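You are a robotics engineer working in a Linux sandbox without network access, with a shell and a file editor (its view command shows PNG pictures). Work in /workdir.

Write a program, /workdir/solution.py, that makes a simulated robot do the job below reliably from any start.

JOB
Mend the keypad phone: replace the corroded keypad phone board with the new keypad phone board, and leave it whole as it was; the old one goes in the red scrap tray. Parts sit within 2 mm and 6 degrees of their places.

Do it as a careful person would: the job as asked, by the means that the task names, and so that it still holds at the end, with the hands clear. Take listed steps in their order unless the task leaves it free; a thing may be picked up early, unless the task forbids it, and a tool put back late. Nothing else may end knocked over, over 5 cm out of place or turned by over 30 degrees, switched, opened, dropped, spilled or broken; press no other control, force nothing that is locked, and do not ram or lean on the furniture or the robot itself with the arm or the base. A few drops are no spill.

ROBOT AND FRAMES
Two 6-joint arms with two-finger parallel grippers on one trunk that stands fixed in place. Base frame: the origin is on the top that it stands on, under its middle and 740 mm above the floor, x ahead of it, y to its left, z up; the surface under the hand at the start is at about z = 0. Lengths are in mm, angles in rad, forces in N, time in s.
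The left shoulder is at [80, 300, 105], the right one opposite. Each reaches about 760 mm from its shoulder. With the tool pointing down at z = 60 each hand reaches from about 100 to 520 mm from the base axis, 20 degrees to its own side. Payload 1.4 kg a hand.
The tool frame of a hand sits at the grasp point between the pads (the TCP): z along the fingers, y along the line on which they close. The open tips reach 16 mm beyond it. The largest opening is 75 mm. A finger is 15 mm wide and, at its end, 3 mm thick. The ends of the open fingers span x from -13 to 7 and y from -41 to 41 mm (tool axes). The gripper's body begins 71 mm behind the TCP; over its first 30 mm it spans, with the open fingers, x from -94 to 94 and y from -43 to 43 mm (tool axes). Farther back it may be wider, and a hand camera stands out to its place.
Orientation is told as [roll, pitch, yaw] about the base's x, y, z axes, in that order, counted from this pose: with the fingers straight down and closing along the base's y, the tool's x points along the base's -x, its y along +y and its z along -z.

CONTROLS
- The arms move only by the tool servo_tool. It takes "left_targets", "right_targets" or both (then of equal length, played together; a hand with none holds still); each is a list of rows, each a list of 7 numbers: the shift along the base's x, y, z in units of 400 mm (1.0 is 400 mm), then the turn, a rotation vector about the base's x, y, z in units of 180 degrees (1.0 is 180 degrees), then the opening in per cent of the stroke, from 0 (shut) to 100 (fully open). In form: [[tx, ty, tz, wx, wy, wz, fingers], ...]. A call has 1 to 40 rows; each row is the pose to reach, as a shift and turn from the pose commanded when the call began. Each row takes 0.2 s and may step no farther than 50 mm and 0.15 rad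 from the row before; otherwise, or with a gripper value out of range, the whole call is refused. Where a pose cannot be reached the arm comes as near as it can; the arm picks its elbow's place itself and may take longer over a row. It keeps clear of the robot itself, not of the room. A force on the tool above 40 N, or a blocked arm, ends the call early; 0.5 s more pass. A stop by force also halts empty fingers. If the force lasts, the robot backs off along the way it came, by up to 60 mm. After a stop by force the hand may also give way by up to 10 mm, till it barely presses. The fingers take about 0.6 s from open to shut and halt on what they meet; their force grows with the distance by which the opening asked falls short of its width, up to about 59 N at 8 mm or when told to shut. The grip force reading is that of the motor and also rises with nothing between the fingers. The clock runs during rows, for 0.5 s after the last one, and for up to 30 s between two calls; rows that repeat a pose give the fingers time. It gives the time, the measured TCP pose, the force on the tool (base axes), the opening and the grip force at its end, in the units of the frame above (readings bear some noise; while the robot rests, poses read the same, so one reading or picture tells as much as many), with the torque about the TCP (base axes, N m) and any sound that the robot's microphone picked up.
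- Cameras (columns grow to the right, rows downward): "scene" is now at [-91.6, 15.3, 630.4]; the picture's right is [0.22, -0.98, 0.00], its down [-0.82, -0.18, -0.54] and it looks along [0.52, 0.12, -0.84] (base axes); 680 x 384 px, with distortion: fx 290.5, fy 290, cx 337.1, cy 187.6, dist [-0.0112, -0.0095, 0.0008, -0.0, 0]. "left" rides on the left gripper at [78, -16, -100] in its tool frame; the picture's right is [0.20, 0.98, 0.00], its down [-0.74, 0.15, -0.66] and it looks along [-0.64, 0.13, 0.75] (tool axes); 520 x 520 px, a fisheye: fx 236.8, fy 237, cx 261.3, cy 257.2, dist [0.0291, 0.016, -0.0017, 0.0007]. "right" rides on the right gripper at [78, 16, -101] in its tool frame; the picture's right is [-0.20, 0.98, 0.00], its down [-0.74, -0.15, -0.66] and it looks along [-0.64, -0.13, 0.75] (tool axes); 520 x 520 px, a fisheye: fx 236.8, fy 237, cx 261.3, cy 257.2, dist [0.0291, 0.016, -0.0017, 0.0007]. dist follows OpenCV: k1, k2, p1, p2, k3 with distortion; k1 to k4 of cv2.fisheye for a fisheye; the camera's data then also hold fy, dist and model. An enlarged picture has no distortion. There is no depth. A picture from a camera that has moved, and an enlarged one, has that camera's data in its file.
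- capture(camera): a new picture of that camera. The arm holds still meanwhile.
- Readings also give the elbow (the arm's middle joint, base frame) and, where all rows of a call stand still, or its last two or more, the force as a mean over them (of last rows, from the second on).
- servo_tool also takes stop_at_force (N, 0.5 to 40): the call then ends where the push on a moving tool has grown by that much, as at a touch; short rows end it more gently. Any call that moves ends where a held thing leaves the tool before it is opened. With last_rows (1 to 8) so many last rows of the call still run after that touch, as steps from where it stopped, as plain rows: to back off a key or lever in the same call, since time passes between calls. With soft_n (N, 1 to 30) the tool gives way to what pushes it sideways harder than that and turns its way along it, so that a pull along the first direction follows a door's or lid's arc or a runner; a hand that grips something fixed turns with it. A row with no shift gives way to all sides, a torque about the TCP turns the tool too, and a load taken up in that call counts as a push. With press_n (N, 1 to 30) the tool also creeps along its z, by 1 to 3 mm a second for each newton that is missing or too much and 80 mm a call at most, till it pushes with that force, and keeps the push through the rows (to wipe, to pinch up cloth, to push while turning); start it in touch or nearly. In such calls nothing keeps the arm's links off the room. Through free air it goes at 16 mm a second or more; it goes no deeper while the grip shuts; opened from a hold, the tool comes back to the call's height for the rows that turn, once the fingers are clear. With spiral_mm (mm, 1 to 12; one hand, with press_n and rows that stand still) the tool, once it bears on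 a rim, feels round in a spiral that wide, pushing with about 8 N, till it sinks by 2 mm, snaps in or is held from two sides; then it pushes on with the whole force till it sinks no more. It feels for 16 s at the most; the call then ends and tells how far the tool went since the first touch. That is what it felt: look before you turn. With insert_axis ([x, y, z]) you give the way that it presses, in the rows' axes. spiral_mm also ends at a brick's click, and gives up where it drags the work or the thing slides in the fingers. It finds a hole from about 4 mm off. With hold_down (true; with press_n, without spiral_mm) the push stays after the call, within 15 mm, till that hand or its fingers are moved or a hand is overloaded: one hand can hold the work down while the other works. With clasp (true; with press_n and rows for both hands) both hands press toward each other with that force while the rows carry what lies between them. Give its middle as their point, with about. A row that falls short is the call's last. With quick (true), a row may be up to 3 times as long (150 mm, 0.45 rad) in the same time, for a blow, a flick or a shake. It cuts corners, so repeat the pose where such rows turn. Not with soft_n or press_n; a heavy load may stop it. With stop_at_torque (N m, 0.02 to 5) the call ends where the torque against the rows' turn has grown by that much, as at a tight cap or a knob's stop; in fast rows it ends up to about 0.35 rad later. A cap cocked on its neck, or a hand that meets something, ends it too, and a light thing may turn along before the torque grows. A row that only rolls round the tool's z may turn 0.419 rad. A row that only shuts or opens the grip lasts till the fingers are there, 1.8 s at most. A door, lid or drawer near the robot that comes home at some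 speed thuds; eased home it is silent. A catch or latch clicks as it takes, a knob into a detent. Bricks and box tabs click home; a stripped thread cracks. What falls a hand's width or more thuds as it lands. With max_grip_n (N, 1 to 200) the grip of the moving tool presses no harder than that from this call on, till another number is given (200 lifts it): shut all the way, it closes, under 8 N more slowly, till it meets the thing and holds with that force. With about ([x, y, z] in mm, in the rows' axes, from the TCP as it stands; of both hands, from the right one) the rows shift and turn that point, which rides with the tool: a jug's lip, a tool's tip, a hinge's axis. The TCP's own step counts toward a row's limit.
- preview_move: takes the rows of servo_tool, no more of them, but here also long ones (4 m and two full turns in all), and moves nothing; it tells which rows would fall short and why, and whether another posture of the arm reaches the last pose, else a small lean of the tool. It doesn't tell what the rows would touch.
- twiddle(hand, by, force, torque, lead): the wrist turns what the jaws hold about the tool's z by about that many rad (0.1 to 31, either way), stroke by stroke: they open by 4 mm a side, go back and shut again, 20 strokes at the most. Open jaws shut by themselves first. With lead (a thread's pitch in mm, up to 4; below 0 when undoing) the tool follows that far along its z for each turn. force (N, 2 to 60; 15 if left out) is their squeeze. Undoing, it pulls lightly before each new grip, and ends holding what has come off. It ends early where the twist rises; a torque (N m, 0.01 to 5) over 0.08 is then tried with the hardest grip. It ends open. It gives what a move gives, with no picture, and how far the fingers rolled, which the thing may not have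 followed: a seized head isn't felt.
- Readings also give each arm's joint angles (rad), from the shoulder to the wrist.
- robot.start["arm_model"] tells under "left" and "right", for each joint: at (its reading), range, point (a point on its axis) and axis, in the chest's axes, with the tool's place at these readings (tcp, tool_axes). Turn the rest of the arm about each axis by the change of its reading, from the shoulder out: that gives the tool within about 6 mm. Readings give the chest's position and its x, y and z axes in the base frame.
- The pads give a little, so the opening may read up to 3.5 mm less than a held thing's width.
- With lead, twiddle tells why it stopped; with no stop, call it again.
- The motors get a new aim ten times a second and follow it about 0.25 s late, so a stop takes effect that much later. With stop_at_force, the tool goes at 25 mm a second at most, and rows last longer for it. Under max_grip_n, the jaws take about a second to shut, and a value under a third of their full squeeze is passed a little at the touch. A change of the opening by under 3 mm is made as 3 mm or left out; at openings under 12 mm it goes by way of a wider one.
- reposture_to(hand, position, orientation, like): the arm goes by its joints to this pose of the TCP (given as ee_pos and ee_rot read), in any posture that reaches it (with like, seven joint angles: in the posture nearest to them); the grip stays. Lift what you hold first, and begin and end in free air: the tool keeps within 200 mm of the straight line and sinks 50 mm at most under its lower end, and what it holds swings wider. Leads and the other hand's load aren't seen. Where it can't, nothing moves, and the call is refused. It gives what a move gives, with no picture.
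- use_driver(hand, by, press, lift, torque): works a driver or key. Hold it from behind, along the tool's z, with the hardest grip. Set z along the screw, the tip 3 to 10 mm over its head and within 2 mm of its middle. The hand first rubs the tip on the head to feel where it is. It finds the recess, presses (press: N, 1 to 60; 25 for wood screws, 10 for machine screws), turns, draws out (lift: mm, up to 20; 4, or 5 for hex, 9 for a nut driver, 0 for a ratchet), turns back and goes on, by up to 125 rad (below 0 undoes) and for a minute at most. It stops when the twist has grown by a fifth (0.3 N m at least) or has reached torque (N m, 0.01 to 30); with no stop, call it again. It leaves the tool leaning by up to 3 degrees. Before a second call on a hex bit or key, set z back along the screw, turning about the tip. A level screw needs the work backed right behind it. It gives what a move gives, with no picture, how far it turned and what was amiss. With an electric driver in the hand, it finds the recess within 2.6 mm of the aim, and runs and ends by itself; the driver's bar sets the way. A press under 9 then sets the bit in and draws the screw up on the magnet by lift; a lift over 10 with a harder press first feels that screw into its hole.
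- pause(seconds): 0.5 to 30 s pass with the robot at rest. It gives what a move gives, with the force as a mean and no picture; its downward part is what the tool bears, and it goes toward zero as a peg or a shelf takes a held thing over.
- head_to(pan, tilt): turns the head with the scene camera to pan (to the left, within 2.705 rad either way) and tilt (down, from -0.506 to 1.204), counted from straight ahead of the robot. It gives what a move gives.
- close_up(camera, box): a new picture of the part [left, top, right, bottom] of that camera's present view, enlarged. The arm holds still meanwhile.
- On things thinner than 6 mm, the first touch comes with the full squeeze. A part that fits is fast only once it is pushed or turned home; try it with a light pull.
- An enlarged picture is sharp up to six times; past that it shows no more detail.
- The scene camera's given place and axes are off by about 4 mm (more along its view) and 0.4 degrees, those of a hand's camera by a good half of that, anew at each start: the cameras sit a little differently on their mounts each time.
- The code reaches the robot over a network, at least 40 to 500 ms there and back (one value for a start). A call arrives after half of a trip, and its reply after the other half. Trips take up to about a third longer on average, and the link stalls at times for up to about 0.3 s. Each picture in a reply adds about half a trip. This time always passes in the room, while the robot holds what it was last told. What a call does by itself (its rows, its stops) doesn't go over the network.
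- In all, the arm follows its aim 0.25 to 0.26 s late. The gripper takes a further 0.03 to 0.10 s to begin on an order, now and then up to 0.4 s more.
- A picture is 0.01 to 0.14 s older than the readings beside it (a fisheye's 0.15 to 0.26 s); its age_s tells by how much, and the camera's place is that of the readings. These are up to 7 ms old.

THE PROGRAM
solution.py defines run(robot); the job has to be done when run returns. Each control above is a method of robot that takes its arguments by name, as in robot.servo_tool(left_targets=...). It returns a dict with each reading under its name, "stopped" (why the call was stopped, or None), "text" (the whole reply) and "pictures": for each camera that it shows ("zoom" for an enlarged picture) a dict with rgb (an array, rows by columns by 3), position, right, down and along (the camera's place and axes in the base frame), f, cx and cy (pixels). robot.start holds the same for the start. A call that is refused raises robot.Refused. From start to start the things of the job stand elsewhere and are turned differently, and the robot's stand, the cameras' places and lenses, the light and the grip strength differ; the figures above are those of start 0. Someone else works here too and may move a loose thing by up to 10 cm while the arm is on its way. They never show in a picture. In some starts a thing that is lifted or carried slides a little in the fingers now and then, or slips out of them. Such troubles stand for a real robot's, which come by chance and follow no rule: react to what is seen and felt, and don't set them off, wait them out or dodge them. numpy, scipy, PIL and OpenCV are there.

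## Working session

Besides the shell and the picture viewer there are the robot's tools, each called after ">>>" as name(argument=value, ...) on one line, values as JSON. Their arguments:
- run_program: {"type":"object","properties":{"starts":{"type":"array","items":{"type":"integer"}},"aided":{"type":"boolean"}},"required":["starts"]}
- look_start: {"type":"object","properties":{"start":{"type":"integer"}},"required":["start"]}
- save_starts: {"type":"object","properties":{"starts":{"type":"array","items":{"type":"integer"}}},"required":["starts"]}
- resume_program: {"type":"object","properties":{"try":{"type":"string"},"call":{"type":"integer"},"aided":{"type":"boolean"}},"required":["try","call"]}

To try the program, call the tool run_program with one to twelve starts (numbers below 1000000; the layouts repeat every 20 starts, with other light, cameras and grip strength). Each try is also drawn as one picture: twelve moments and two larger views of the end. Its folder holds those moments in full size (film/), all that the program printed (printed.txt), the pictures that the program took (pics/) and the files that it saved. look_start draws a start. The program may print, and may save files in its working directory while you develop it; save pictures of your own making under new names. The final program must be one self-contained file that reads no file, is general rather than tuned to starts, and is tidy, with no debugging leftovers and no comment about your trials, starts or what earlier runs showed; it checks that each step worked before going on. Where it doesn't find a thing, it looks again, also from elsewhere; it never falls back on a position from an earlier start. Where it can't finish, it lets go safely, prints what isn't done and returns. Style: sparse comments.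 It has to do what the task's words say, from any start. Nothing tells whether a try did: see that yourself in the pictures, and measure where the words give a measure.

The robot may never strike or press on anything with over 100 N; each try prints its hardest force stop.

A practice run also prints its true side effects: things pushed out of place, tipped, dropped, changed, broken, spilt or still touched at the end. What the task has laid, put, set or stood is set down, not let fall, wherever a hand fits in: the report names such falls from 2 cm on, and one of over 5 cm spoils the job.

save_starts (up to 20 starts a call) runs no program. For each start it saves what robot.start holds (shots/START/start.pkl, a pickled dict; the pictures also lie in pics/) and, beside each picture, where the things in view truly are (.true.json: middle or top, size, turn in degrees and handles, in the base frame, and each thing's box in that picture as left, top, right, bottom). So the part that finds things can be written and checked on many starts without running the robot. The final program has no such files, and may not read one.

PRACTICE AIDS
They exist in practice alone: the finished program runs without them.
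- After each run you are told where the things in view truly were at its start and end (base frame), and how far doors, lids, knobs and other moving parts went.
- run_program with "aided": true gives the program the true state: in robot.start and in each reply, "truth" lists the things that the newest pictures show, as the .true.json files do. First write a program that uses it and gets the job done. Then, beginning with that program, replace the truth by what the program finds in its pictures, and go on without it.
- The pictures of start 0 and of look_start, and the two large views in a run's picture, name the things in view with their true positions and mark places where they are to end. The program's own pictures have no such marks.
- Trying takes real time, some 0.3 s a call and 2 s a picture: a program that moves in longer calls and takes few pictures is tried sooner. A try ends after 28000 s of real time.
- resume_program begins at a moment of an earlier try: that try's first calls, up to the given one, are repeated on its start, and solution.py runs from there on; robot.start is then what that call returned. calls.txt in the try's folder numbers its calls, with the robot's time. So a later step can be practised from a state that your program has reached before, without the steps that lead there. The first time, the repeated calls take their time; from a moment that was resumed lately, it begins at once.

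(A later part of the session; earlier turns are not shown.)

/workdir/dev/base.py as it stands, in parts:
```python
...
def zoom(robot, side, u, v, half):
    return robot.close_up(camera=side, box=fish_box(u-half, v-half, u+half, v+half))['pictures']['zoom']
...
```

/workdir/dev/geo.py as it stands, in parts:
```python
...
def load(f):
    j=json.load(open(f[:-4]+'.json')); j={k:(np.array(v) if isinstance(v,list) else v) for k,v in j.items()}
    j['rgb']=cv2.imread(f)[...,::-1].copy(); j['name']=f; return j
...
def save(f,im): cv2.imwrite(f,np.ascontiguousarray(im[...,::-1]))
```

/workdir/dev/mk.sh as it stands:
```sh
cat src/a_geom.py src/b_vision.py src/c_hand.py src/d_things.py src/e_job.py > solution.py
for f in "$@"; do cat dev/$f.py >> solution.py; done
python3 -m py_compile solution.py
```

>>> run_program(starts=[506,507,508,509,510,511,512])

```text
start 506: the program ran to its end; ended at 574 s after 228 calls; force stops 0; side effects: none; picture: runs/047_start506/film.png
truly, at the start (base frame, mm): phone clamp middle [393.0, 69.0, 18.0], turned -109.0 degrees; new keypad phone board middle [339.0, 322.0, 15.0], turned -91.0 degrees; blue front shell middle [393.0, 69.0, 22.0], turned -109.0 degrees; black middle frame middle [393.0, 69.0, 26.0], turned -109.0 degrees; blue battery cover middle [393.0, 69.0, 31.0], turned -109.0 degrees; red scrap tray inside top [330.0, -118.0, 8.0], turned -91.0 degrees; water damage lesson board middle [355.0, 152.0, 7.0], turned -91.0 degrees; red scrap tray middle [330.0, -118.0, 14.0], turned -91.0 degrees; leaflet middle [638.0, 77.0, 133.0], turned -91.0 degrees
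truly, at the end (base frame, mm): phone clamp middle [394.0, 70.0, 18.0], turned -109.0 degrees; new keypad phone board middle [394.0, 70.0, 24.0], turned -109.0 degrees; blue front shell middle [394.0, 70.0, 22.0], turned -109.0 degrees; black middle frame middle [394.0, 70.0, 26.0], turned -109.0 degrees; blue battery cover middle [393.0, 70.0, 31.0], turned -109.0 degrees; corroded keypad phone board middle [329.0, -116.0, 10.0], turned -90.0 degrees; red scrap tray inside top [330.0, -118.0, 8.0], turned -91.0 degrees; water damage lesson board middle [355.0, 152.0, 7.0], turned -91.0 degrees; red scrap tray middle [330.0, -118.0, 14.0], turned -91.0 degrees; leaflet middle [638.0, 77.0, 133.0], turned -91.0 degrees
the left arm was cut short (stopped in row 10 (left hand): the held thing left the tool; the commanded pose is now the measured one); trying again
The phone is mended.

start 507: the program ran to its end; ended at 437 s after 184 calls; force stops 0; side effects: none; picture: runs/047_start507/film.png
truly, at the start (base frame, mm): phone clamp middle [367.0, 154.0, 18.0], turned -132.0 degrees; new keypad phone board middle [329.0, 299.0, 15.0], turned -89.0 degrees; blue front shell middle [367.0, 154.0, 22.0], turned -132.0 degrees; black middle frame middle [367.0, 154.0, 26.0], turned -132.0 degrees; blue battery cover middle [367.0, 154.0, 31.0], turned -132.0 degrees; red scrap tray inside top [337.0, -141.0, 8.0], turned -89.0 degrees; red scrap tray middle [337.0, -141.0, 14.0], turned -89.0 degrees; water damage lesson board middle [352.0, 130.0, 7.0], turned -89.0 degrees; leaflet middle [635.0, 150.0, 133.0], turned -90.0 degrees
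truly, at the end (base frame, mm): phone clamp middle [367.0, 154.0, 18.0], turned -132.0 degrees; new keypad phone board middle [367.0, 154.0, 24.0], turned -132.0 degrees; blue front shell middle [367.0, 154.0, 22.0], turned -132.0 degrees; black middle frame middle [367.0, 154.0, 26.0], turned -132.0 degrees; blue battery cover middle [367.0, 154.0, 31.0], turned -132.0 degrees; corroded keypad phone board middle [337.0, -140.0, 10.0], turned -89.0 degrees; red scrap tray inside top [338.0, -140.0, 8.0], turned -89.0 degrees; water damage lesson board middle [352.0, 130.0, 7.0], turned -89.0 degrees; red scrap tray middle [338.0, -140.0, 14.0], turned -89.0 degrees; leaflet middle [635.0, 150.0, 133.0], turned -90.0 degrees
The phone is mended.

start 508: the program ran to its end; ended at 331 s after 160 calls; force stops 0; side effects: none; picture: runs/047_start508/film.png
truly, at the start (base frame, mm): phone clamp middle [323.0, 82.0, 18.0], turned -108.0 degrees; new keypad phone board middle [339.0, 322.0, 15.0], turned -91.0 degrees; blue front shell middle [323.0, 82.0, 22.0], turned -108.0 degrees; black middle frame middle [323.0, 82.0, 26.0], turned -108.0 degrees; blue battery cover middle [323.0, 82.0, 31.0], turned -108.0 degrees; red scrap tray inside top [335.0, -118.0, 8.0], turned -91.0 degrees; water damage lesson board middle [357.0, 151.0, 7.0], turned -91.0 degrees; red scrap tray middle [335.0, -118.0, 14.0], turned -91.0 degrees; leaflet middle [635.0, 150.0, 133.0], turned -90.0 degrees
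truly, at the end (base frame, mm): phone clamp middle [323.0, 82.0, 18.0], turned -108.0 degrees; new keypad phone board middle [323.0, 82.0, 24.0], turned -109.0 degrees; blue front shell middle [323.0, 82.0, 22.0], turned -108.0 degrees; black middle frame middle [323.0, 82.0, 26.0], turned -108.0 degrees; blue battery cover middle [323.0, 82.0, 31.0], turned -108.0 degrees; corroded keypad phone board middle [336.0, -119.0, 10.0], turned -90.0 degrees; red scrap tray inside top [335.0, -118.0, 8.0], turned -91.0 degrees; water damage lesson board middle [357.0, 152.0, 7.0], turned -91.0 degrees; red scrap tray middle [335.0, -118.0, 14.0], turned -91.0 degrees; leaflet middle [635.0, 150.0, 133.0], turned -90.0 degrees
The phone is mended.

start 509: the program ran to its end; ended at 426 s after 188 calls; force stops 0; side effects: none; picture: runs/047_start509/film.png
truly, at the start (base frame, mm): phone clamp middle [336.0, 150.0, 18.0], turned -70.0 degrees; new keypad phone board middle [322.0, 271.0, 15.0], turned -88.0 degrees; blue front shell middle [336.0, 150.0, 22.0], turned -70.0 degrees; black middle frame middle [336.0, 150.0, 26.0], turned -70.0 degrees; blue battery cover middle [336.0, 150.0, 31.0], turned -70.0 degrees; red scrap tray inside top [334.0, -169.0, 8.0], turned -88.0 degrees; red scrap tray middle [334.0, -169.0, 14.0], turned -88.0 degrees; water damage lesson board middle [347.0, 101.0, 7.0], turned -88.0 degrees; leaflet middle [642.0, 136.0, 133.0], turned -91.0 degrees
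truly, at the end (base frame, mm): phone clamp middle [336.0, 150.0, 18.0], turned -70.0 degrees; new keypad phone board middle [336.0, 150.0, 24.0], turned -70.0 degrees; blue front shell middle [336.0, 150.0, 22.0], turned -70.0 degrees; black middle frame middle [336.0, 150.0, 26.0], turned -70.0 degrees; blue battery cover middle [336.0, 150.0, 31.0], turned -70.0 degrees; corroded keypad phone board middle [333.0, -171.0, 10.0], turned -88.0 degrees; red scrap tray inside top [334.0, -169.0, 8.0], turned -88.0 degrees; red scrap tray middle [334.0, -169.0, 14.0], turned -88.0 degrees; water damage lesson board middle [346.0, 101.0, 7.0], turned -88.0 degrees; leaflet middle [642.0, 136.0, 133.0], turned -91.0 degrees
the left arm was cut short (stopped in row 5 (left hand): the held thing left the tool; the commanded pose is now the measured one); trying again
The phone is mended.

start 510: the program ran to its end; ended at 347 s after 165 calls; force stops 0; side effects: none; picture: runs/047_start510/film.png
truly, at the start (base frame, mm): phone clamp middle [352.0, 86.0, 18.0], turned -79.0 degrees; new keypad phone board middle [325.0, 341.0, 15.0], turned -89.0 degrees; blue front shell middle [352.0, 86.0, 22.0], turned -79.0 degrees; black middle frame middle [352.0, 86.0, 26.0], turned -79.0 degrees; blue battery cover middle [352.0, 86.0, 31.0], turned -79.0 degrees; red scrap tray inside top [333.0, -98.0, 8.0], turned -89.0 degrees; water damage lesson board middle [348.0, 172.0, 7.0], turned -89.0 degrees; red scrap tray middle [333.0, -98.0, 14.0], turned -89.0 degrees; leaflet middle [635.0, 200.0, 133.0], turned -90.0 degrees
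truly, at the end (base frame, mm): phone clamp middle [352.0, 87.0, 18.0], turned -79.0 degrees; new keypad phone board middle [352.0, 87.0, 24.0], turned -79.0 degrees; blue front shell middle [352.0, 87.0, 22.0], turned -79.0 degrees; black middle frame middle [352.0, 87.0, 26.0], turned -79.0 degrees; blue battery cover middle [352.0, 87.0, 31.0], turned -79.0 degrees; corroded keypad phone board middle [332.0, -98.0, 10.0], turned -89.0 degrees; red scrap tray inside top [333.0, -98.0, 8.0], turned -89.0 degrees; water damage lesson board middle [348.0, 172.0, 7.0], turned -89.0 degrees; red scrap tray middle [333.0, -98.0, 14.0], turned -89.0 degrees; leaflet middle [635.0, 200.0, 133.0], turned -90.0 degrees
The phone is mended.

start 511: the program ran to its end; ended at 627 s after 250 calls; force stops 0; side effects: none; picture: runs/047_start511/film.png
truly, at the start (base frame, mm): phone clamp middle [346.0, 30.0, 18.0], turned -83.0 degrees; new keypad phone board middle [338.0, 276.0, 15.0], turned -90.0 degrees; blue front shell middle [346.0, 30.0, 22.0], turned -83.0 degrees; black middle frame middle [346.0, 30.0, 26.0], turned -83.0 degrees; blue battery cover middle [346.0, 30.0, 31.0], turned -83.0 degrees; red scrap tray inside top [334.0, -164.0, 8.0], turned -90.0 degrees; red scrap tray middle [334.0, -164.0, 14.0], turned -90.0 degrees; water damage lesson board middle [356.0, 105.0, 7.0], turned -90.0 degrees; leaflet middle [639.0, 98.0, 133.0], turned -91.0 degrees
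truly, at the end (base frame, mm): phone clamp middle [346.0, 31.0, 18.0], turned -83.0 degrees; new keypad phone board middle [346.0, 30.0, 24.0], turned -83.0 degrees; blue front shell middle [346.0, 31.0, 22.0], turned -83.0 degrees; black middle frame middle [346.0, 31.0, 26.0], turned -83.0 degrees; blue battery cover middle [346.0, 31.0, 31.0], turned -83.0 degrees; corroded keypad phone board middle [334.0, -161.0, 10.0], turned -90.0 degrees; red scrap tray inside top [334.0, -164.0, 8.0], turned -90.0 degrees; red scrap tray middle [334.0, -164.0, 14.0], turned -90.0 degrees; water damage lesson board middle [356.0, 106.0, 7.0], turned -90.0 degrees; leaflet middle [639.0, 98.0, 133.0], turned -91.0 degrees
the left arm was cut short (stopped in row 1 (left hand): the held thing left the tool; the commanded pose is now the measured one); trying again
the left arm was cut short (stopped in row 7 (left hand): the held thing left the tool; the commanded pose is now the measured one); trying again
The phone is mended.

start 512: the program ran to its end; ended at 391 s after 172 calls; force stops 0; side effects: none; picture: runs/047_start512/film.png
truly, at the start (base frame, mm): phone clamp middle [402.0, 68.0, 18.0], turned -128.0 degrees; new keypad phone board middle [328.0, 307.0, 15.0], turned -91.0 degrees; blue front shell middle [402.0, 68.0, 22.0], turned -128.0 degrees; black middle frame middle [402.0, 68.0, 26.0], turned -128.0 degrees; blue battery cover middle [402.0, 68.0, 31.0], turned -128.0 degrees; red scrap tray inside top [323.0, -133.0, 8.0], turned -91.0 degrees; water damage lesson board middle [346.0, 137.0, 7.0], turned -91.0 degrees; red scrap tray middle [323.0, -133.0, 14.0], turned -91.0 degrees; leaflet middle [635.0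, 144.0, 133.0], turned -91.0 degrees
truly, at the end (base frame, mm): phone clamp middle [402.0, 68.0, 18.0], turned -128.0 degrees; new keypad phone board middle [403.0, 69.0, 24.0], turned -127.0 degrees; blue front shell middle [402.0, 68.0, 22.0], turned -128.0 degrees; black middle frame middle [402.0, 68.0, 26.0], turned -128.0 degrees; blue battery cover middle [402.0, 68.0, 32.0], turned -128.0 degrees; corroded keypad phone board middle [320.0, -133.0, 10.0], turned -91.0 degrees; red scrap tray inside top [323.0, -133.0, 8.0], turned -91.0 degrees; water damage lesson board middle [346.0, 137.0, 7.0], turned -91.0 degrees; red scrap tray middle [323.0, -133.0, 14.0], turned -91.0 degrees; leaflet middle [635.0, 144.0, 133.0], turned -91.0 degrees
The phone is mended.
```

```bash
cd /workdir && tail -40 runs/047_start512/calls.txt | cut -c1-200 | tr '\n' ';'; ls runs/047_start512/pics | tail -30; cat runs/047_start512/printed.txt; cat dev/hook.py
```

```text
133 294.8 s servo_tool;134 295.1 s close_up;135 299.2 s servo_tool;136 303.1 s servo_tool;137 303.4 s close_up;138 307.6 s servo_tool;139 311.4 s servo_tool;140 315.2 s servo_tool;141 319.1 s servo_tool;142 322.9 s servo_tool;143 323.3 s close_up;144 326.2 s servo_tool;145 328.4 s servo_tool;146 328.8 s close_up;147 332.7 s servo_tool;148 333.0 s capture;149 334.7 s close_up;150 337.1 s servo_tool;151 337.5 s close_up;152 341.8 s servo_tool;153 342.2 s close_up;154 346.4 s servo_tool;155 346.8 s close_up;156 355.9 s servo_tool;157 356.3 s close_up;158 359.5 s servo_tool;159 362.1 s servo_tool;160 364.1 s servo_tool;161 366.4 s servo_tool;162 366.7 s close_up;163 371.1 s servo_tool;164 372.9 s servo_tool;165 376.2 s servo_tool;166 379.0 s servo_tool;167 381.1 s servo_tool;168 382.9 s servo_tool;169 383.3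 s close_up;170 385.2 s servo_tool;171 386.9 s servo_tool;172 391.1 s servo_tool;159_zoom.json
159_zoom.png
161_left.json
161_left.png
162_zoom.json
162_zoom.png
164_zoom.json
164_zoom.png
168_zoom.json
168_zoom.png
175_zoom.json
175_zoom.png
178_zoom.json
178_zoom.png
181_left.json
181_left.png
182_zoom.json
182_zoom.png
184_zoom.json
184_zoom.png
186_zoom.json
186_zoom.png
188_zoom.json
188_zoom.png
191_zoom.json
191_zoom.png
196_zoom.json
196_zoom.png
204_zoom.json
204_zoom.png
The phone is mended.


np.set_printoptions(precision=2, suppress=True, linewidth=200)
import pickle, traceback
LOG=[]; OUT=open('trace.txt','w'); STATE=dict(n=0,t=0,truth={})
def T_(*a): print(f"[{STATE['n']} {STATE['t']:.0f}s]",*a,file=OUT,flush=True)
def deg(T): return np.r_[apply(T,(0,0,SEAT))-(0,0,SEAT),np.degrees(rotvec(T))]
class Spy:
    def __init__(s,r): s.r=r; s.start=r.start; s.Refused=r.Refused
    def __getattr__(s,name):
        f=getattr(s.r,name)
        def g(**k):
            r=f(**k); STATE['n']+=1; STATE['t']=r.get('time_s',STATE['t'])
            if r.get('stopped'): T_('STOPPED',r['stopped']); print('STOP',STATE['n'],r['stopped'][:90])
            if 'left_ee_pos' in r: STATE['last']=r
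            for sd in ('left','right'):
                if sd+'_wrist_force' in r: STATE[sd]=np.array(r[sd+'_wrist_force'])
            if r.get('heard'): T_('HEARD',r['heard'])
            for key in r:
                if 'out of reach' in key: T_('REACH',r[key]); print('REACH',STATE['n'],r[key][:90])
            for p in r.get('pictures',{}).values(): STATE['pic']=p
            for x in r.get('truth',[]):
                if 'centre' in x:
                    v=(*x['centre'],x['yaw'],x['tilt'])
                    if x['name'] in STATE['truth'] and name!='servo_tool' and np.abs(np.subtract(v,STATE['truth'][x['name']])).max()>2.5: T_('   truth',x['name'],v)
                    if x['name'] not in STATE['truth'] or np.abs(np.subtract(v,STATE['truth'][x['name']])).max()>2.5: STATE['truth'][x['name']]=v
            return r
        return g
def wrapm(cls,name,after=None,enter=False):
    f=getattr(cls,name)
    def g(s,*a,**k):
        names=[getattr(x,'name',getattr(x,'side',x if np.isscalar(x) else '')) for x in a]
        if enter: T_('>',name,*names)
        try: r=f(s,*a,**k)
        except Trouble as e:
            T_('!',name,*names,e); raise
        if after: after(s,r,*a,**k)
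        return r
    setattr(cls,name,g)
_search=search_shape; FITS=[]
def search_shape(shot,shape,T,doubt,*a,**k):
    f=_search(shot,shape,T,doubt,*a,**k); FITS.append(f'{f.share:.2f}/{f.count}')
    LOG.append(dict(n=STATE['n'],pic=STATE['pic'],T0=T,T=f.T,share=f.share,size=len(shape.points),others=k.get('others',()),blocked=np.packbits(shot.blocked))); return f
def m_after(s,r,*things,**k):
    hand=k.get('hand') or s.hand
    t=things[0]; rel=inv(hand.seen[t])@hand.read
    x=f" rel {deg(inv(hand.seen[t])@hand.seen[things[1]])}" if len(things)>1 else ''
    h=f" inhand {deg(pose((s.grip.x,0,0))@s.hand.tool(s.grip.z)@s.in_hand)}" if s.held in things else ''
    T_('  m',hand.side[0],[t.name[:5] for t in things],*FITS,'tip',apply(rel,(0,0,16)),np.degrees(rotvec(rel[:3,:3]@DOWN)).round(1),x,h,'f',STATE.get(hand.side),'op',hand.opening); FITS.clear()
wrapm(Repair,'measure',m_after)
wrapm(Repair,'glance',lambda s,r,hand,t,a:T_('  glance',hand.side,t.name,r,hand.seen[t][:3,3] if r else '',round(math.degrees(yaw_of(hand.seen[t]))) if r else '',STATE.get('sc')))
wrapm(Repair,'survey',lambda s,r,*t:T_('survey',[(x.name,s.mapped[x][:2,3],round(math.degrees(yaw_of(s.mapped[x])))) for x in t if x in s.mapped],r))
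wrapm(TopView,'matches',lambda s,r,*a:STATE.update(sc=STATE.get('sc',[])[-8:]+[round(r[0][0],2)]))
wrapm(Hand,'calibrate',lambda s,r:(T_('calib',s.side,r,*FITS,s.mount[:3,3]),FITS.clear()))
wrapm(Repair,'brace',lambda s,r:T_('  bear',apply(inv(s.right.seen[s.clamp])@s.right.read,(0,0,16)),s.right.seen[s.clamp][:3,:3].T@STATE['right']))
wrapm(Repair,'board_shows',lambda s,r:(T_('shows',r),print('F' if r else 'S',end=' ')))
wrapm(Repair,'free_spot',lambda s,r:T_('spot',r[:3,3],math.degrees(yaw_of(r))))
wrapm(Repair,'press',lambda s,r,t,f,*a:T_('pressed',f,s.left.clips,STATE['left']))
wrapm(Repair,'raise_by',lambda s,r,*a,**k:T_('  raise',a,(s.hand.aim-s.hand.read)[:3,3],STATE[s.hand.side]))
for _n in ('open_phone','lay_aside','scrap_old_board','fit_new_board','close_phone','find','fetch','carry_to_clamp','unbrace','grasp','line_up','set_down','release','brace','seat','put_on','sort_out_back','work_onto_pins','press_cover','withdraw','recover','search','pull','drag','pass_to_right','take'): wrapm(Repair,_n,enter=True)
_go=Hand.go
def go(s,goal,*a,**k):
    _go(s,goal,*a,**k)
    if s.side=='left' and traceback.extract_stack()[-2].name=='pull': T_('  pull',round(s.aim[2,3]-s.read[2,3],1),round(s.read[2,3],1),STATE['left'].round(1)); STATE['pull']=STATE.get('pull',[])[-1:]+[round(-float(STATE['left'][2]),1)]
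Hand.go=go
wrapm(Repair,'pull',lambda s,r,*a:print(round(STATE['pull'][0]),end=''))
_run=run
def run(robot):
    try: _run(Spy(robot))
    except Exception: traceback.print_exc(file=OUT); print('CRASH',traceback.format_exc()[-400:])
    finally: OUT.close(); pickle.dump(LOG,open('log.pkl','wb'))

_travel=Hand.travel
def travel(s,goal,level):
    n=STATE['n']; _travel(s,goal,level); g=gap(s.aim,s.read); T_('  travel',s.side[0],s.read[:3,3].round(),'miss',g[:3].round(1),np.degrees(g[3:]).round(1),'calls',STATE['n']-n)
Hand.travel=travel
wrapm(Repair,'find_clamp',lambda s,r:T_('  lean',round(math.degrees(s.left.lean)),'floor',round(s.left.floor,1)))
wrapm(Hand,'lean_to_reach',lambda s,r,*a:T_('  lean',s.side,round(math.degrees(s.lean))))

_attempt=Repair.attempt
def attempt(s,*a,**k):
    try: return _attempt(s,*a,**k)
    except Trouble: raise
    except Exception: traceback.print_exc(file=OUT); print('CRASH',traceback.format_exc()[-400:]); raise
Repair.attempt=attempt
```

```bash
cd /workdir && python3 -c "
from PIL import Image
import glob
def m(files,out,cols,s):
    ims=[Image.open(f).convert('RGB') for f in files]
    ims=[i.resize((s,int(s*i.height/i.width))) for i in ims]
    h=max(i.height for i in ims)
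    W=Image.new('RGB',(cols*s,h*((len(ims)+cols-1)//cols)))
    for k,i in enumerate(ims): W.paste(i,((k%cols)*s,(k//cols)*h))
    W.save(out)
r='runs/047_start512/pics/'
z=sorted(glob.glob('runs/047_start510/pics/*zoom.png'))
m([r+'186_zoom.png',r+'191_zoom.png',r+'196_zoom.png',r+'204_zoom.png',z[-2],z[-1]],'pics/m.png',3,640)
print(z[-8:])
"; ls runs/047_start512/pics/*zoom.png | tail -24 | tr '\n' ' '; grep -c close_up runs/047_start512/calls.txt;  grep close_up runs/047_start512/calls.txt | tail -24 | tr '\n' ';'
```

```text
['runs/047_start510/pics/170_zoom.png', 'runs/047_start510/pics/173_zoom.png', 'runs/047_start510/pics/175_zoom.png', 'runs/047_start510/pics/177_zoom.png', 'runs/047_start510/pics/179_zoom.png', 'runs/047_start510/pics/182_zoom.png', 'runs/047_start510/pics/187_zoom.png', 'runs/047_start510/pics/195_zoom.png']
runs/047_start512/pics/129_zoom.png runs/047_start512/pics/134_zoom.png runs/047_start512/pics/137_zoom.png runs/047_start512/pics/140_zoom.png runs/047_start512/pics/143_zoom.png runs/047_start512/pics/144_zoom.png runs/047_start512/pics/146_zoom.png runs/047_start512/pics/148_zoom.png runs/047_start512/pics/151_zoom.png runs/047_start512/pics/153_zoom.png runs/047_start512/pics/155_zoom.png runs/047_start512/pics/159_zoom.png runs/047_start512/pics/162_zoom.png runs/047_start512/pics/164_zoom.png runs/047_start512/pics/168_zoom.png runs/047_start512/pics/175_zoom.png runs/047_start512/pics/178_zoom.png runs/047_start512/pics/182_zoom.png runs/047_start512/pics/184_zoom.png runs/047_start512/pics/186_zoom.png runs/047_start512/pics/188_zoom.png runs/047_start512/pics/191_zoom.png runs/047_start512/pics/196_zoom.png runs/047_start512/pics/204_zoom.png 54
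103 227.3 s close_up;107 239.5 s close_up;110 245.2 s close_up;113 250.8 s close_up;115 253.5 s close_up;116 254.2 s close_up;118 258.9 s close_up;120 263.6 s close_up;122 268.2 s close_up;124 272.9 s close_up;126 279.4 s close_up;129 284.5 s close_up;132 289.9 s close_up;134 295.1 s close_up;137 303.4 s close_up;143 323.3 s close_up;146 328.8 s close_up;149 334.7 s close_up;151 337.5 s close_up;153 342.2 s close_up;155 346.8 s close_up;157 356.3 s close_up;162 366.7 s close_up;169 383.3 s close_up;
```

View /workdir/pics/m.png

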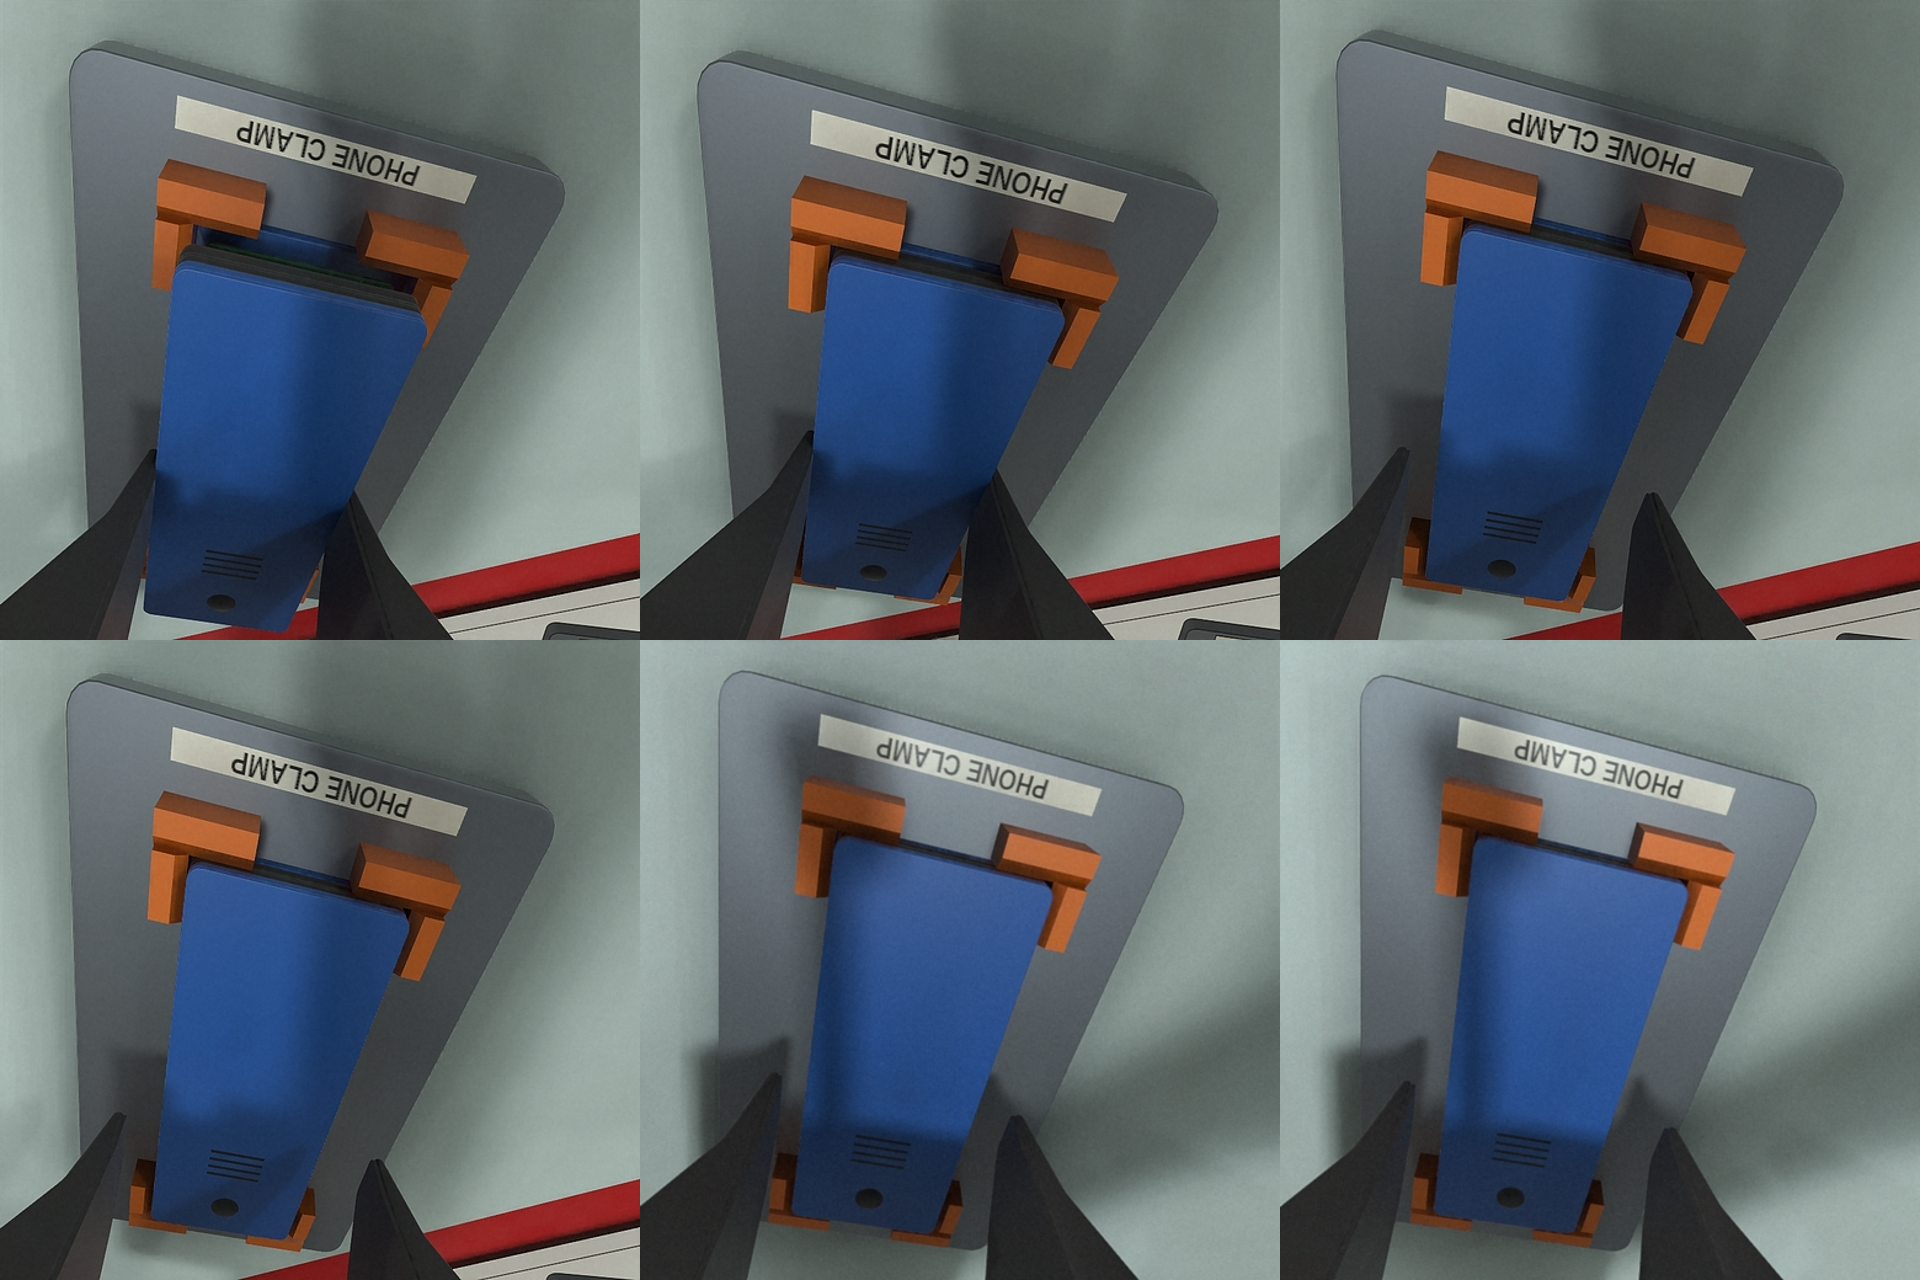

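```bash
cd /workdir && cat > solution.py <<'EOF'
import numpy as np
def run(robot):
    print(robot.start.get('text','')[:1500])
    r=robot.capture(camera='left')
    for x in r.get('truth',[]):
        print({k:v for k,v in x.items() if k!='box'})
EOF
ls dev; sed -n 1,12p runs/047_start512/calls.txt
```

```text
ba.py
ba1.pkl
base.py
common.py
dbg.py
e1.py
e10.py
e11.py
e12.py
e2.py
e3.py
e4.py
e5.py
e6.py
e7.py
e8.py
e9.py
f1.py
f2.py
f3.py
f4.py
fing.pkl
fing2.pkl
fitpar.py
frame_views.pkl
geo.py
good8.pkl
hand0.py
hook.py
kin.py
lib.py
mk.sh
models0.py
mont.py
r1.py
res.py
s1.py
s2.py
see.py
show.py
t1.py
t10.py
t11.py
t2.py
t20.py
t3.py
t4.py
t5.py
t6.py
t7.py
t8.py
t9.py
w1.py
w10.py
w11.py
w2.py
w3.py
w4.py
w5.py
w6.py
w7.py
w8.py
w9.py
x1.py
x10.py
x2.py
x3.py
x4.py
x5.py
x6.py
x7.py
x8.py
x9.py
1 0.2 s close_up
2 0.9 s close_up
3 1.5 s capture
4 2.0 s close_up
5 7.1 s servo_tool
6 7.4 s capture
7 9.2 s close_up
8 11.5 s servo_tool
9 11.8 s capture
10 13.6 s close_up
11 14.3 s close_up
12 19.1 s servo_tool
```

>>> resume_program(try="047_start512", call=169, aided=true)

```text
start 512: the program ran to its end; ended at 384 s after 1 calls; force stops 0; side effects: none; picture: runs/048_start512/film.png
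truly, at the start (base frame, mm): phone clamp middle [402.0, 68.0, 18.0], turned -128.0 degrees; new keypad phone board middle [328.0, 307.0, 15.0], turned -91.0 degrees; blue front shell middle [402.0, 68.0, 22.0], turned -128.0 degrees; black middle frame middle [402.0, 68.0, 26.0], turned -128.0 degrees; blue battery cover middle [402.0, 68.0, 31.0], turned -128.0 degrees; red scrap tray inside top [323.0, -133.0, 8.0], turned -91.0 degrees; water damage lesson board middle [346.0, 137.0, 7.0], turned -91.0 degrees; red scrap tray middle [323.0, -133.0, 14.0], turned -91.0 degrees; leaflet middle [635.0, 144.0, 133.0], turned -91.0 degrees
truly, at the end (base frame, mm): phone clamp middle [402.0, 68.0, 18.0], turned -128.0 degrees; blue front shell middle [402.0, 68.0, 22.0], turned -128.0 degrees; black middle frame middle [402.0, 68.0, 26.0], turned -128.0 degrees; blue battery cover middle [402.0, 68.0, 32.0], turned -128.0 degrees; corroded keypad phone board middle [320.0, -133.0, 10.0], turned -91.0 degrees; red scrap tray inside top [323.0, -133.0, 8.0], turned -91.0 degrees; water damage lesson board middle [346.0, 137.0, 7.0], turned -91.0 degrees; red scrap tray middle [323.0, -133.0, 14.0], turned -91.0 degrees; leaflet middle [635.0, 144.0, 133.0], turned -91.0 degrees
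1.92 times; it has an f, cx and cy of its own
{'name': 'phone clamp', 'centre': [402.0, 68.0, 18.0], 'size': [100.0, 150.0, 27.0], 'yaw': -128.0, 'tilt': 0, 'foot_top_z': [4.0, 31.0]}
{'name': 'new keypad phone board', 'centre': [403.0, 69.0, 24.0], 'size': [43.0, 100.0, 4.0], 'yaw': -127.0, 'tilt': 0, 'foot_top_z': [22.0, 26.0]}
{'name': 'blue front shell', 'centre': [402.0, 68.0, 22.0], 'size': [47.0, 108.0, 7.0], 'yaw': -128.0, 'tilt': 0, 'foot_top_z': [18.0, 25.0]}
{'name': 'black middle frame', 'centre': [402.0, 68.0, 26.0], 'size': [47.0, 108.0, 7.0], 'yaw': -128.0, 'tilt': 0, 'foot_top_z': [22.0, 30.0]}
{'name': 'blue battery cover', 'centre': [402.0, 68.0, 32.0], 'size': [47.0, 108.0, 4.0], 'yaw': -128.0, 'tilt': 0, 'foot_top_z': [30.0, 33.0]}
{'name': 'corroded keypad phone board', 'centre': [320.0, -133.0, 10.0], 'size': [43.0, 100.0, 4.0], 'yaw': -91.0, 'tilt': 0, 'foot_top_z': [8.0, 12.0]}
{'name': 'red scrap tray inside', 'top': [323.0, -133.0, 8.0], 'size': [80.0, 130.0], 'yaw': -91.0}
{'name': 'water damage lesson board', 'centre': [346.0, 137.0, 7.0], 'size': [900.0, 330.0, 13.0], 'yaw': -91.0, 'tilt': 0, 'foot_top_z': [0.0, 13.0]}
{'name': 'red scrap tray', 'centre': [323.0, -133.0, 14.0], 'size': [90.0, 140.0, 20.0], 'yaw': -91.0, 'tilt': 0, 'foot_top_z': [4.0, 24.0]}
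{'name': 'leaflet', 'centre': [635.0, 144.0, 133.0], 'size': [420.0, 193.0, 265.0], 'yaw': -91.0, 'tilt': 0, 'foot_top_z': [0.0, 265.0]}
```

```bash
cd /workdir && sh dev/mk.sh hook && grep -h -A8 '"blue battery cover"' shots/12/pics/*scene*.true.json 2>/dev/null | tr -d ' \n' | cut -c1-400; echo; python3 - <<'EOF'
import json,glob
for f in sorted(glob.glob('shots/*/pics/*scene*.true.json'))[:4]:
    d=json.load(open(f))
    d=d if isinstance(d,list) else d.get('things',d)
    for x in d:
        if 'cover' in x['name'] or 'frame' in x['name']: print(f,x['name'],x.get('centre'),x.get('foot_top_z'))
EOF
```

```text
{"time_s":0.0,"things":[{"name":"phoneclamp","centre":[402.0,68.0,18.0],"size":[100.0,150.0,27.0],"yaw":-128.0,"tilt":0,"foot_top_z":[4.0,31.0],"box":[269,125,339,184]},{"name":"newkeypadphoneboard","centre":[328.0,307.0,15.0],"size":[43.0,100.0,4.0],"yaw":-91.0,"tilt":0,"foot_top_z":[13.0,17.0],"box":[186,162,214,198]},{"name":"bluefrontshell","centre":[402.0,68.0,22.0],"size":[47.0,108.0,7.0],"y

shots/0/pics/000_scene.true.json black middle frame [302.0, 92.0, 26.0] [22.0, 30.0]
shots/0/pics/000_scene.true.json blue battery cover [302.0, 92.0, 31.0] [30.0, 33.0]
shots/1/pics/000_scene.true.json black middle frame [315.0, 36.0, 26.0] [22.0, 30.0]
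shots/1/pics/000_scene.true.json blue battery cover [315.0, 36.0, 31.0] [30.0, 33.0]
shots/10/pics/000_scene.true.json black middle frame [352.0, 86.0, 26.0] [22.0, 30.0]
shots/10/pics/000_scene.true.json blue battery cover [352.0, 86.0, 31.0] [30.0, 33.0]
shots/11/pics/000_scene.true.json black middle frame [346.0, 30.0, 26.0] [22.0, 30.0]
shots/11/pics/000_scene.true.json blue battery cover [346.0, 30.0, 31.0] [30.0, 33.0]
```

>>> run_program(starts=[512], aided=true)

```text
start 512: the program ran to its end; ended at 429 s after 182 calls; force stops 0; side effects: none; picture: runs/049_start512/film.png
truly, at the start (base frame, mm): phone clamp middle [402.0, 68.0, 18.0], turned -128.0 degrees; new keypad phone board middle [328.0, 307.0, 15.0], turned -91.0 degrees; blue front shell middle [402.0, 68.0, 22.0], turned -128.0 degrees; black middle frame middle [402.0, 68.0, 26.0], turned -128.0 degrees; blue battery cover middle [402.0, 68.0, 31.0], turned -128.0 degrees; red scrap tray inside top [323.0, -133.0, 8.0], turned -91.0 degrees; water damage lesson board middle [346.0, 137.0, 7.0], turned -91.0 degrees; red scrap tray middle [323.0, -133.0, 14.0], turned -91.0 degrees; leaflet middle [635.0, 144.0, 133.0], turned -91.0 degrees
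truly, at the end (base frame, mm): phone clamp middle [402.0, 68.0, 18.0], turned -128.0 degrees; new keypad phone board middle [402.0, 68.0, 24.0], turned -128.0 degrees; blue front shell middle [402.0, 68.0, 22.0], turned -128.0 degrees; black middle frame middle [402.0, 68.0, 26.0], turned -128.0 degrees; blue battery cover middle [402.0, 68.0, 31.0], turned -128.0 degrees; corroded keypad phone board middle [320.0, -132.0, 10.0], turned -90.0 degrees; red scrap tray inside top [323.0, -133.0, 8.0], turned -91.0 degrees; water damage lesson board middle [346.0, 137.0, 7.0], turned -91.0 degrees; red scrap tray middle [323.0, -133.0, 14.0], turned -91.0 degrees; leaflet middle [635.0, 144.0, 133.0], turned -91.0 degrees
10F The phone is mended.
```

```bash
cd /workdir && grep -n -E 'HEARD|pressed|> (pull|seat|press_cover|work_onto|close_phone|fit_new)' runs/049_start512/trace.txt | cut -c1-200; tail -42 runs/049_start512/trace.txt | cut -c1-220; echo; for f in runs/04[3-5]*/trace.txt runs/03[5-9]*/trace.txt; do echo $f $(grep HEARD $f | sed -E 's/^\[([0-9]+) .*HEARD/\1/' | cut -c1-60 | tr '\n' '|'); done | cut -c1-330
```

```text
33:[34 82s] > pull
40:[41 90s] HEARD pop
89:[95 208s] > fit_new_board
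117:[122 272s] > work_onto_pins
142:[155 356s] > seat
151:[168 398s] HEARD snap
152:[169 400s] pressed 28 ['pop', 'snap'] [ 0.3 -0.9 -1.2]
154:[171 404s] > close_phone
157:[172 404s] > press_cover 30 0
158:[176 417s] pressed 30 ['pop', 'snap'] [-0.8  0.4 -1.2]
[127 283s] > find cover
[128 287s]   travel l [262.   6.  83.] miss [-0.2  1.2  2.1] [ 0.4 -0.2  0.1] calls 1
[129 287s]   glance left cover True [261.93   7.72 -17.59] 0 [0.63, 0.7, 0.82, 0.91, 0.92, 0.85, 0.78, 0.71, 0.64]
[130 287s]   m l ['cover'] 1.00/214 0.86/184 tip [-1.62 -0.9  85.18] [-1.5 -9.7  0. ]   f [ 0.5 -0.6 -0.3] op 52.5
[130 287s] > take cover
[130 287s]   lean left 8
[130 287s] > grasp cover 
[132 294s]   m l ['cover'] 1.00/214 tip [-1.71 -0.04 48.08] [-0.  -8.2 -0.1]   f [-0.2 -1.  -0.1] op 56.4
[135 302s]   m l ['cover'] 1.00/214 tip [ 0.87 -0.07 36.89] [-0.1 -8.2  0.2]   f [0.5 0.4 0.1] op 56.4
[141 322s]   m l ['cover'] 1.00/214 tip [ 0.1   0.78 25.13] [-0.1 -8.2 -0. ]   f [-1.6  1.2 -0.8] op 56.4
[147 342s]   m l ['cover'] 1.00/205 tip [ 0.27 -0.48 23.18] [ 0.1 -8.  -0. ]   f [ 0.5 -1.3 -0.3] op 56.4
[149 346s]   m l ['cover'] 1.00/213 tip [-0.18 -0.03 24.12] [ 0. -8. -0.]   f [0.1 0.4 0.3] op 56.4
[151 352s]   raise (16,) [ 0.45 -1.34  4.85] [ 0.6  0.5 -0.8]
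[152 352s]   m l ['cover'] 1.00/152 tip [-0.14 -0.13 24.42] [ 0. -8. -0.]   inhand [ 0.14  0.13 -0.42 -0.05 -0.01  0.01] f [ 0.6  0.5 -0.8] op 46.5
[152 352s] > find phone clamp
[153 356s]   travel l [442. 128.  65.] miss [1.6 1.9 0.3] [ 0.   0.  -0.1] calls 1
[154 356s]   glance left phone clamp True [400.65  72.65   0.19] -40 [0.67, 0.84, 1.07, 1.09, 0.97, 0.68, 0.51, 0.38, 0.34]
[155 356s]   m l ['phone'] 0.99/526 tip [-1.85 67.43 50.19] [ 1.2 -9.9 -0. ]   f [ 1.1 -1.2  1. ] op 46.5
[155 356s]   lean 8 floor 0.7
[155 356s] > seat
[155 356s] > carry_to_clamp
[156 360s]   travel l [402.  74.  67.] miss [ 0.9 -0.7  0.8] [0. 0. 0.] calls 1
[157 360s]   m l ['phone', 'cover'] 0.99/149 1.00/437 tip [-0.93  0.34 51.28] [-0.4 -8.2  0.2]  rel [-0.64  0.52 26.76  0.07 -0.26  0.18]  inhand [ 0.29  0.2  -0.52  0.44 -0.04  0.  ] f [-2.1  1.3 -0.9] op 46.5
[157 360s] > line_up 18.8 1.5
[159 365s]   m l ['phone', 'cover'] 1.00/151 1.00/432 tip [-0.66 -1.08 43.35] [-0.6 -8.  -0.1]  rel [-0.36 -0.9  18.79 -0.17 -0.03 -0.2 ]  inhand [ 0.3   0.2  -0.56  0.4  -0.04 -0.01] f [-0.3 -0.3 -0.6] op 46.5
[159 365s] > line_up 12.500000000000004 1.0
[165 385s]   m l ['phone', 'cover'] 0.99/150 1.00/438 tip [-0.27 -0.31 36.99] [-0.5 -7.9 -0. ]  rel [ 0.06 -0.11 12.44  0.08  0.03 -0.06]  inhand [ 0.33  0.22 -0.55  0.53 -0.04 -0.01] f [ 3.7 -1.5 -0.5] op 46.5
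[167 394s]   m l ['phone', 'cover'] 0.99/149 0.99/476 tip [ 0.17 -0.34 25.44] [-0.2 -8.1 -0.1]  rel [ 0.3  -0.15  1.04 -0.23 -0.14  0.  ]  inhand [ 0.12  0.2  -0.41 -0.04 -0.01  0.07] f [ 0.4 -0.6  8.1] op 46.5
[168 398s] HEARD snap
[169 400s] pressed 28 ['pop', 'snap'] [ 0.3 -0.9 -1.2]
[169 400s] > release
[171 404s] > close_phone
[171 404s] > put_on cover
[172 404s]   m l ['phone', 'cover'] 0.99/597 0.96/205 tip [-4.48 -0.43 46.28] [-0.1 -7.8 -0. ]  rel [ 0.02 -0.05  0.02 -0.16 -0.06 -0.07]  f [ 0.3 -0.1 -0.3] op 56.4
[172 404s] > press_cover 30 0
[176 417s] pressed 30 ['pop', 'snap'] [-0.8  0.4 -1.2]
[177 419s]   raise (22,) [ 1.13 -0.68  2.47] [-0.1  0.9  0.4]
[179 421s]   m l ['phone', 'cover'] 1.00/605 0.98/210 tip [-1.34 -1.6  52.15] [-0.1 -7.8  0. ]  rel [-0.01 -0.06  0.04 -0.26 -0.05 -0.07]  f [-0.2 -0.2 -0.2] op 60.1
[179 421s] > withdraw
[179 421s] > recover
[181 425s] > unbrace
[182 429s]   travel l [341. 400. 112.] miss [-0.7  0.5 -1.6] [ 0.2  0.2 -0.2] calls 1

runs/043_start335/trace.txt 37 pop|
runs/043_start400/trace.txt
runs/044_start117/trace.txt
runs/044_start200/trace.txt 29 pop|39 pop|51 snap, snap|71 pop, pop|84 snap|86 snap|108 pop|120 snap|146 pop|161 snap|185 pop, pop|200 snap|202 snap|
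runs/044_start329/trace.txt 29 pop|40 pop|53 snap|55 snap|74 pop|88 snap|115 pop|127 snap|147 pop|159 snap|181 pop|193 snap|
runs/045_start410/trace.txt 31 pop|80 pop|220 snap|251 snap|
runs/045_start411/trace.txt 30 pop|79 pop|188 snap|249 snap|
runs/045_start412/trace.txt 38 pop|81 pop|241 snap, snap|
runs/045_start413/trace.txt 97 pop|147 pop|203 snap, snap|
runs/035_start114/trace.txt 39 pop|48 pop|66 snap|185 snap|
runs/035_start117/trace.txt 48 pop|63 snap|108 pop|112 pop|129 snap|220 snap|
runs/035_start200/trace.txt 39 pop|54 snap|102 pop, pop|123 snap|125 snap|162 pop|270 snap|
runs/035_start201/trace.txt 58 pop|276 snap|
runs/035_start202/trace.txt 56 pop|106 snap|150 pop|154 pop|172 snap|
runs/035_start204/trace.txt 44 pop|182 snap|
runs/035_start207/trace.txt 46 pop|165 snap|
runs/035_start215/trace.txt 46 pop, pop|47 snap|188 snap|
runs/036_start202/trace.txt 118 snap|
runs/037_start202/trace.txt
runs/038_start202/trace.txt
runs/039_start304/trace.txt 47 pop|62 snap|113 pop|
runs/039_start306/trace.txt 46 pop, pop|
runs/039_start307/trace.txt 38 pop|43 pop|52 snap|310 snap|
runs/039_start309/trace.txt 50 pop|247 snap|
runs/039_start313/trace.txt 35 pop|
runs/039_start318/trace.txt 43 pop|59 snap|105 pop|311 snap|
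```

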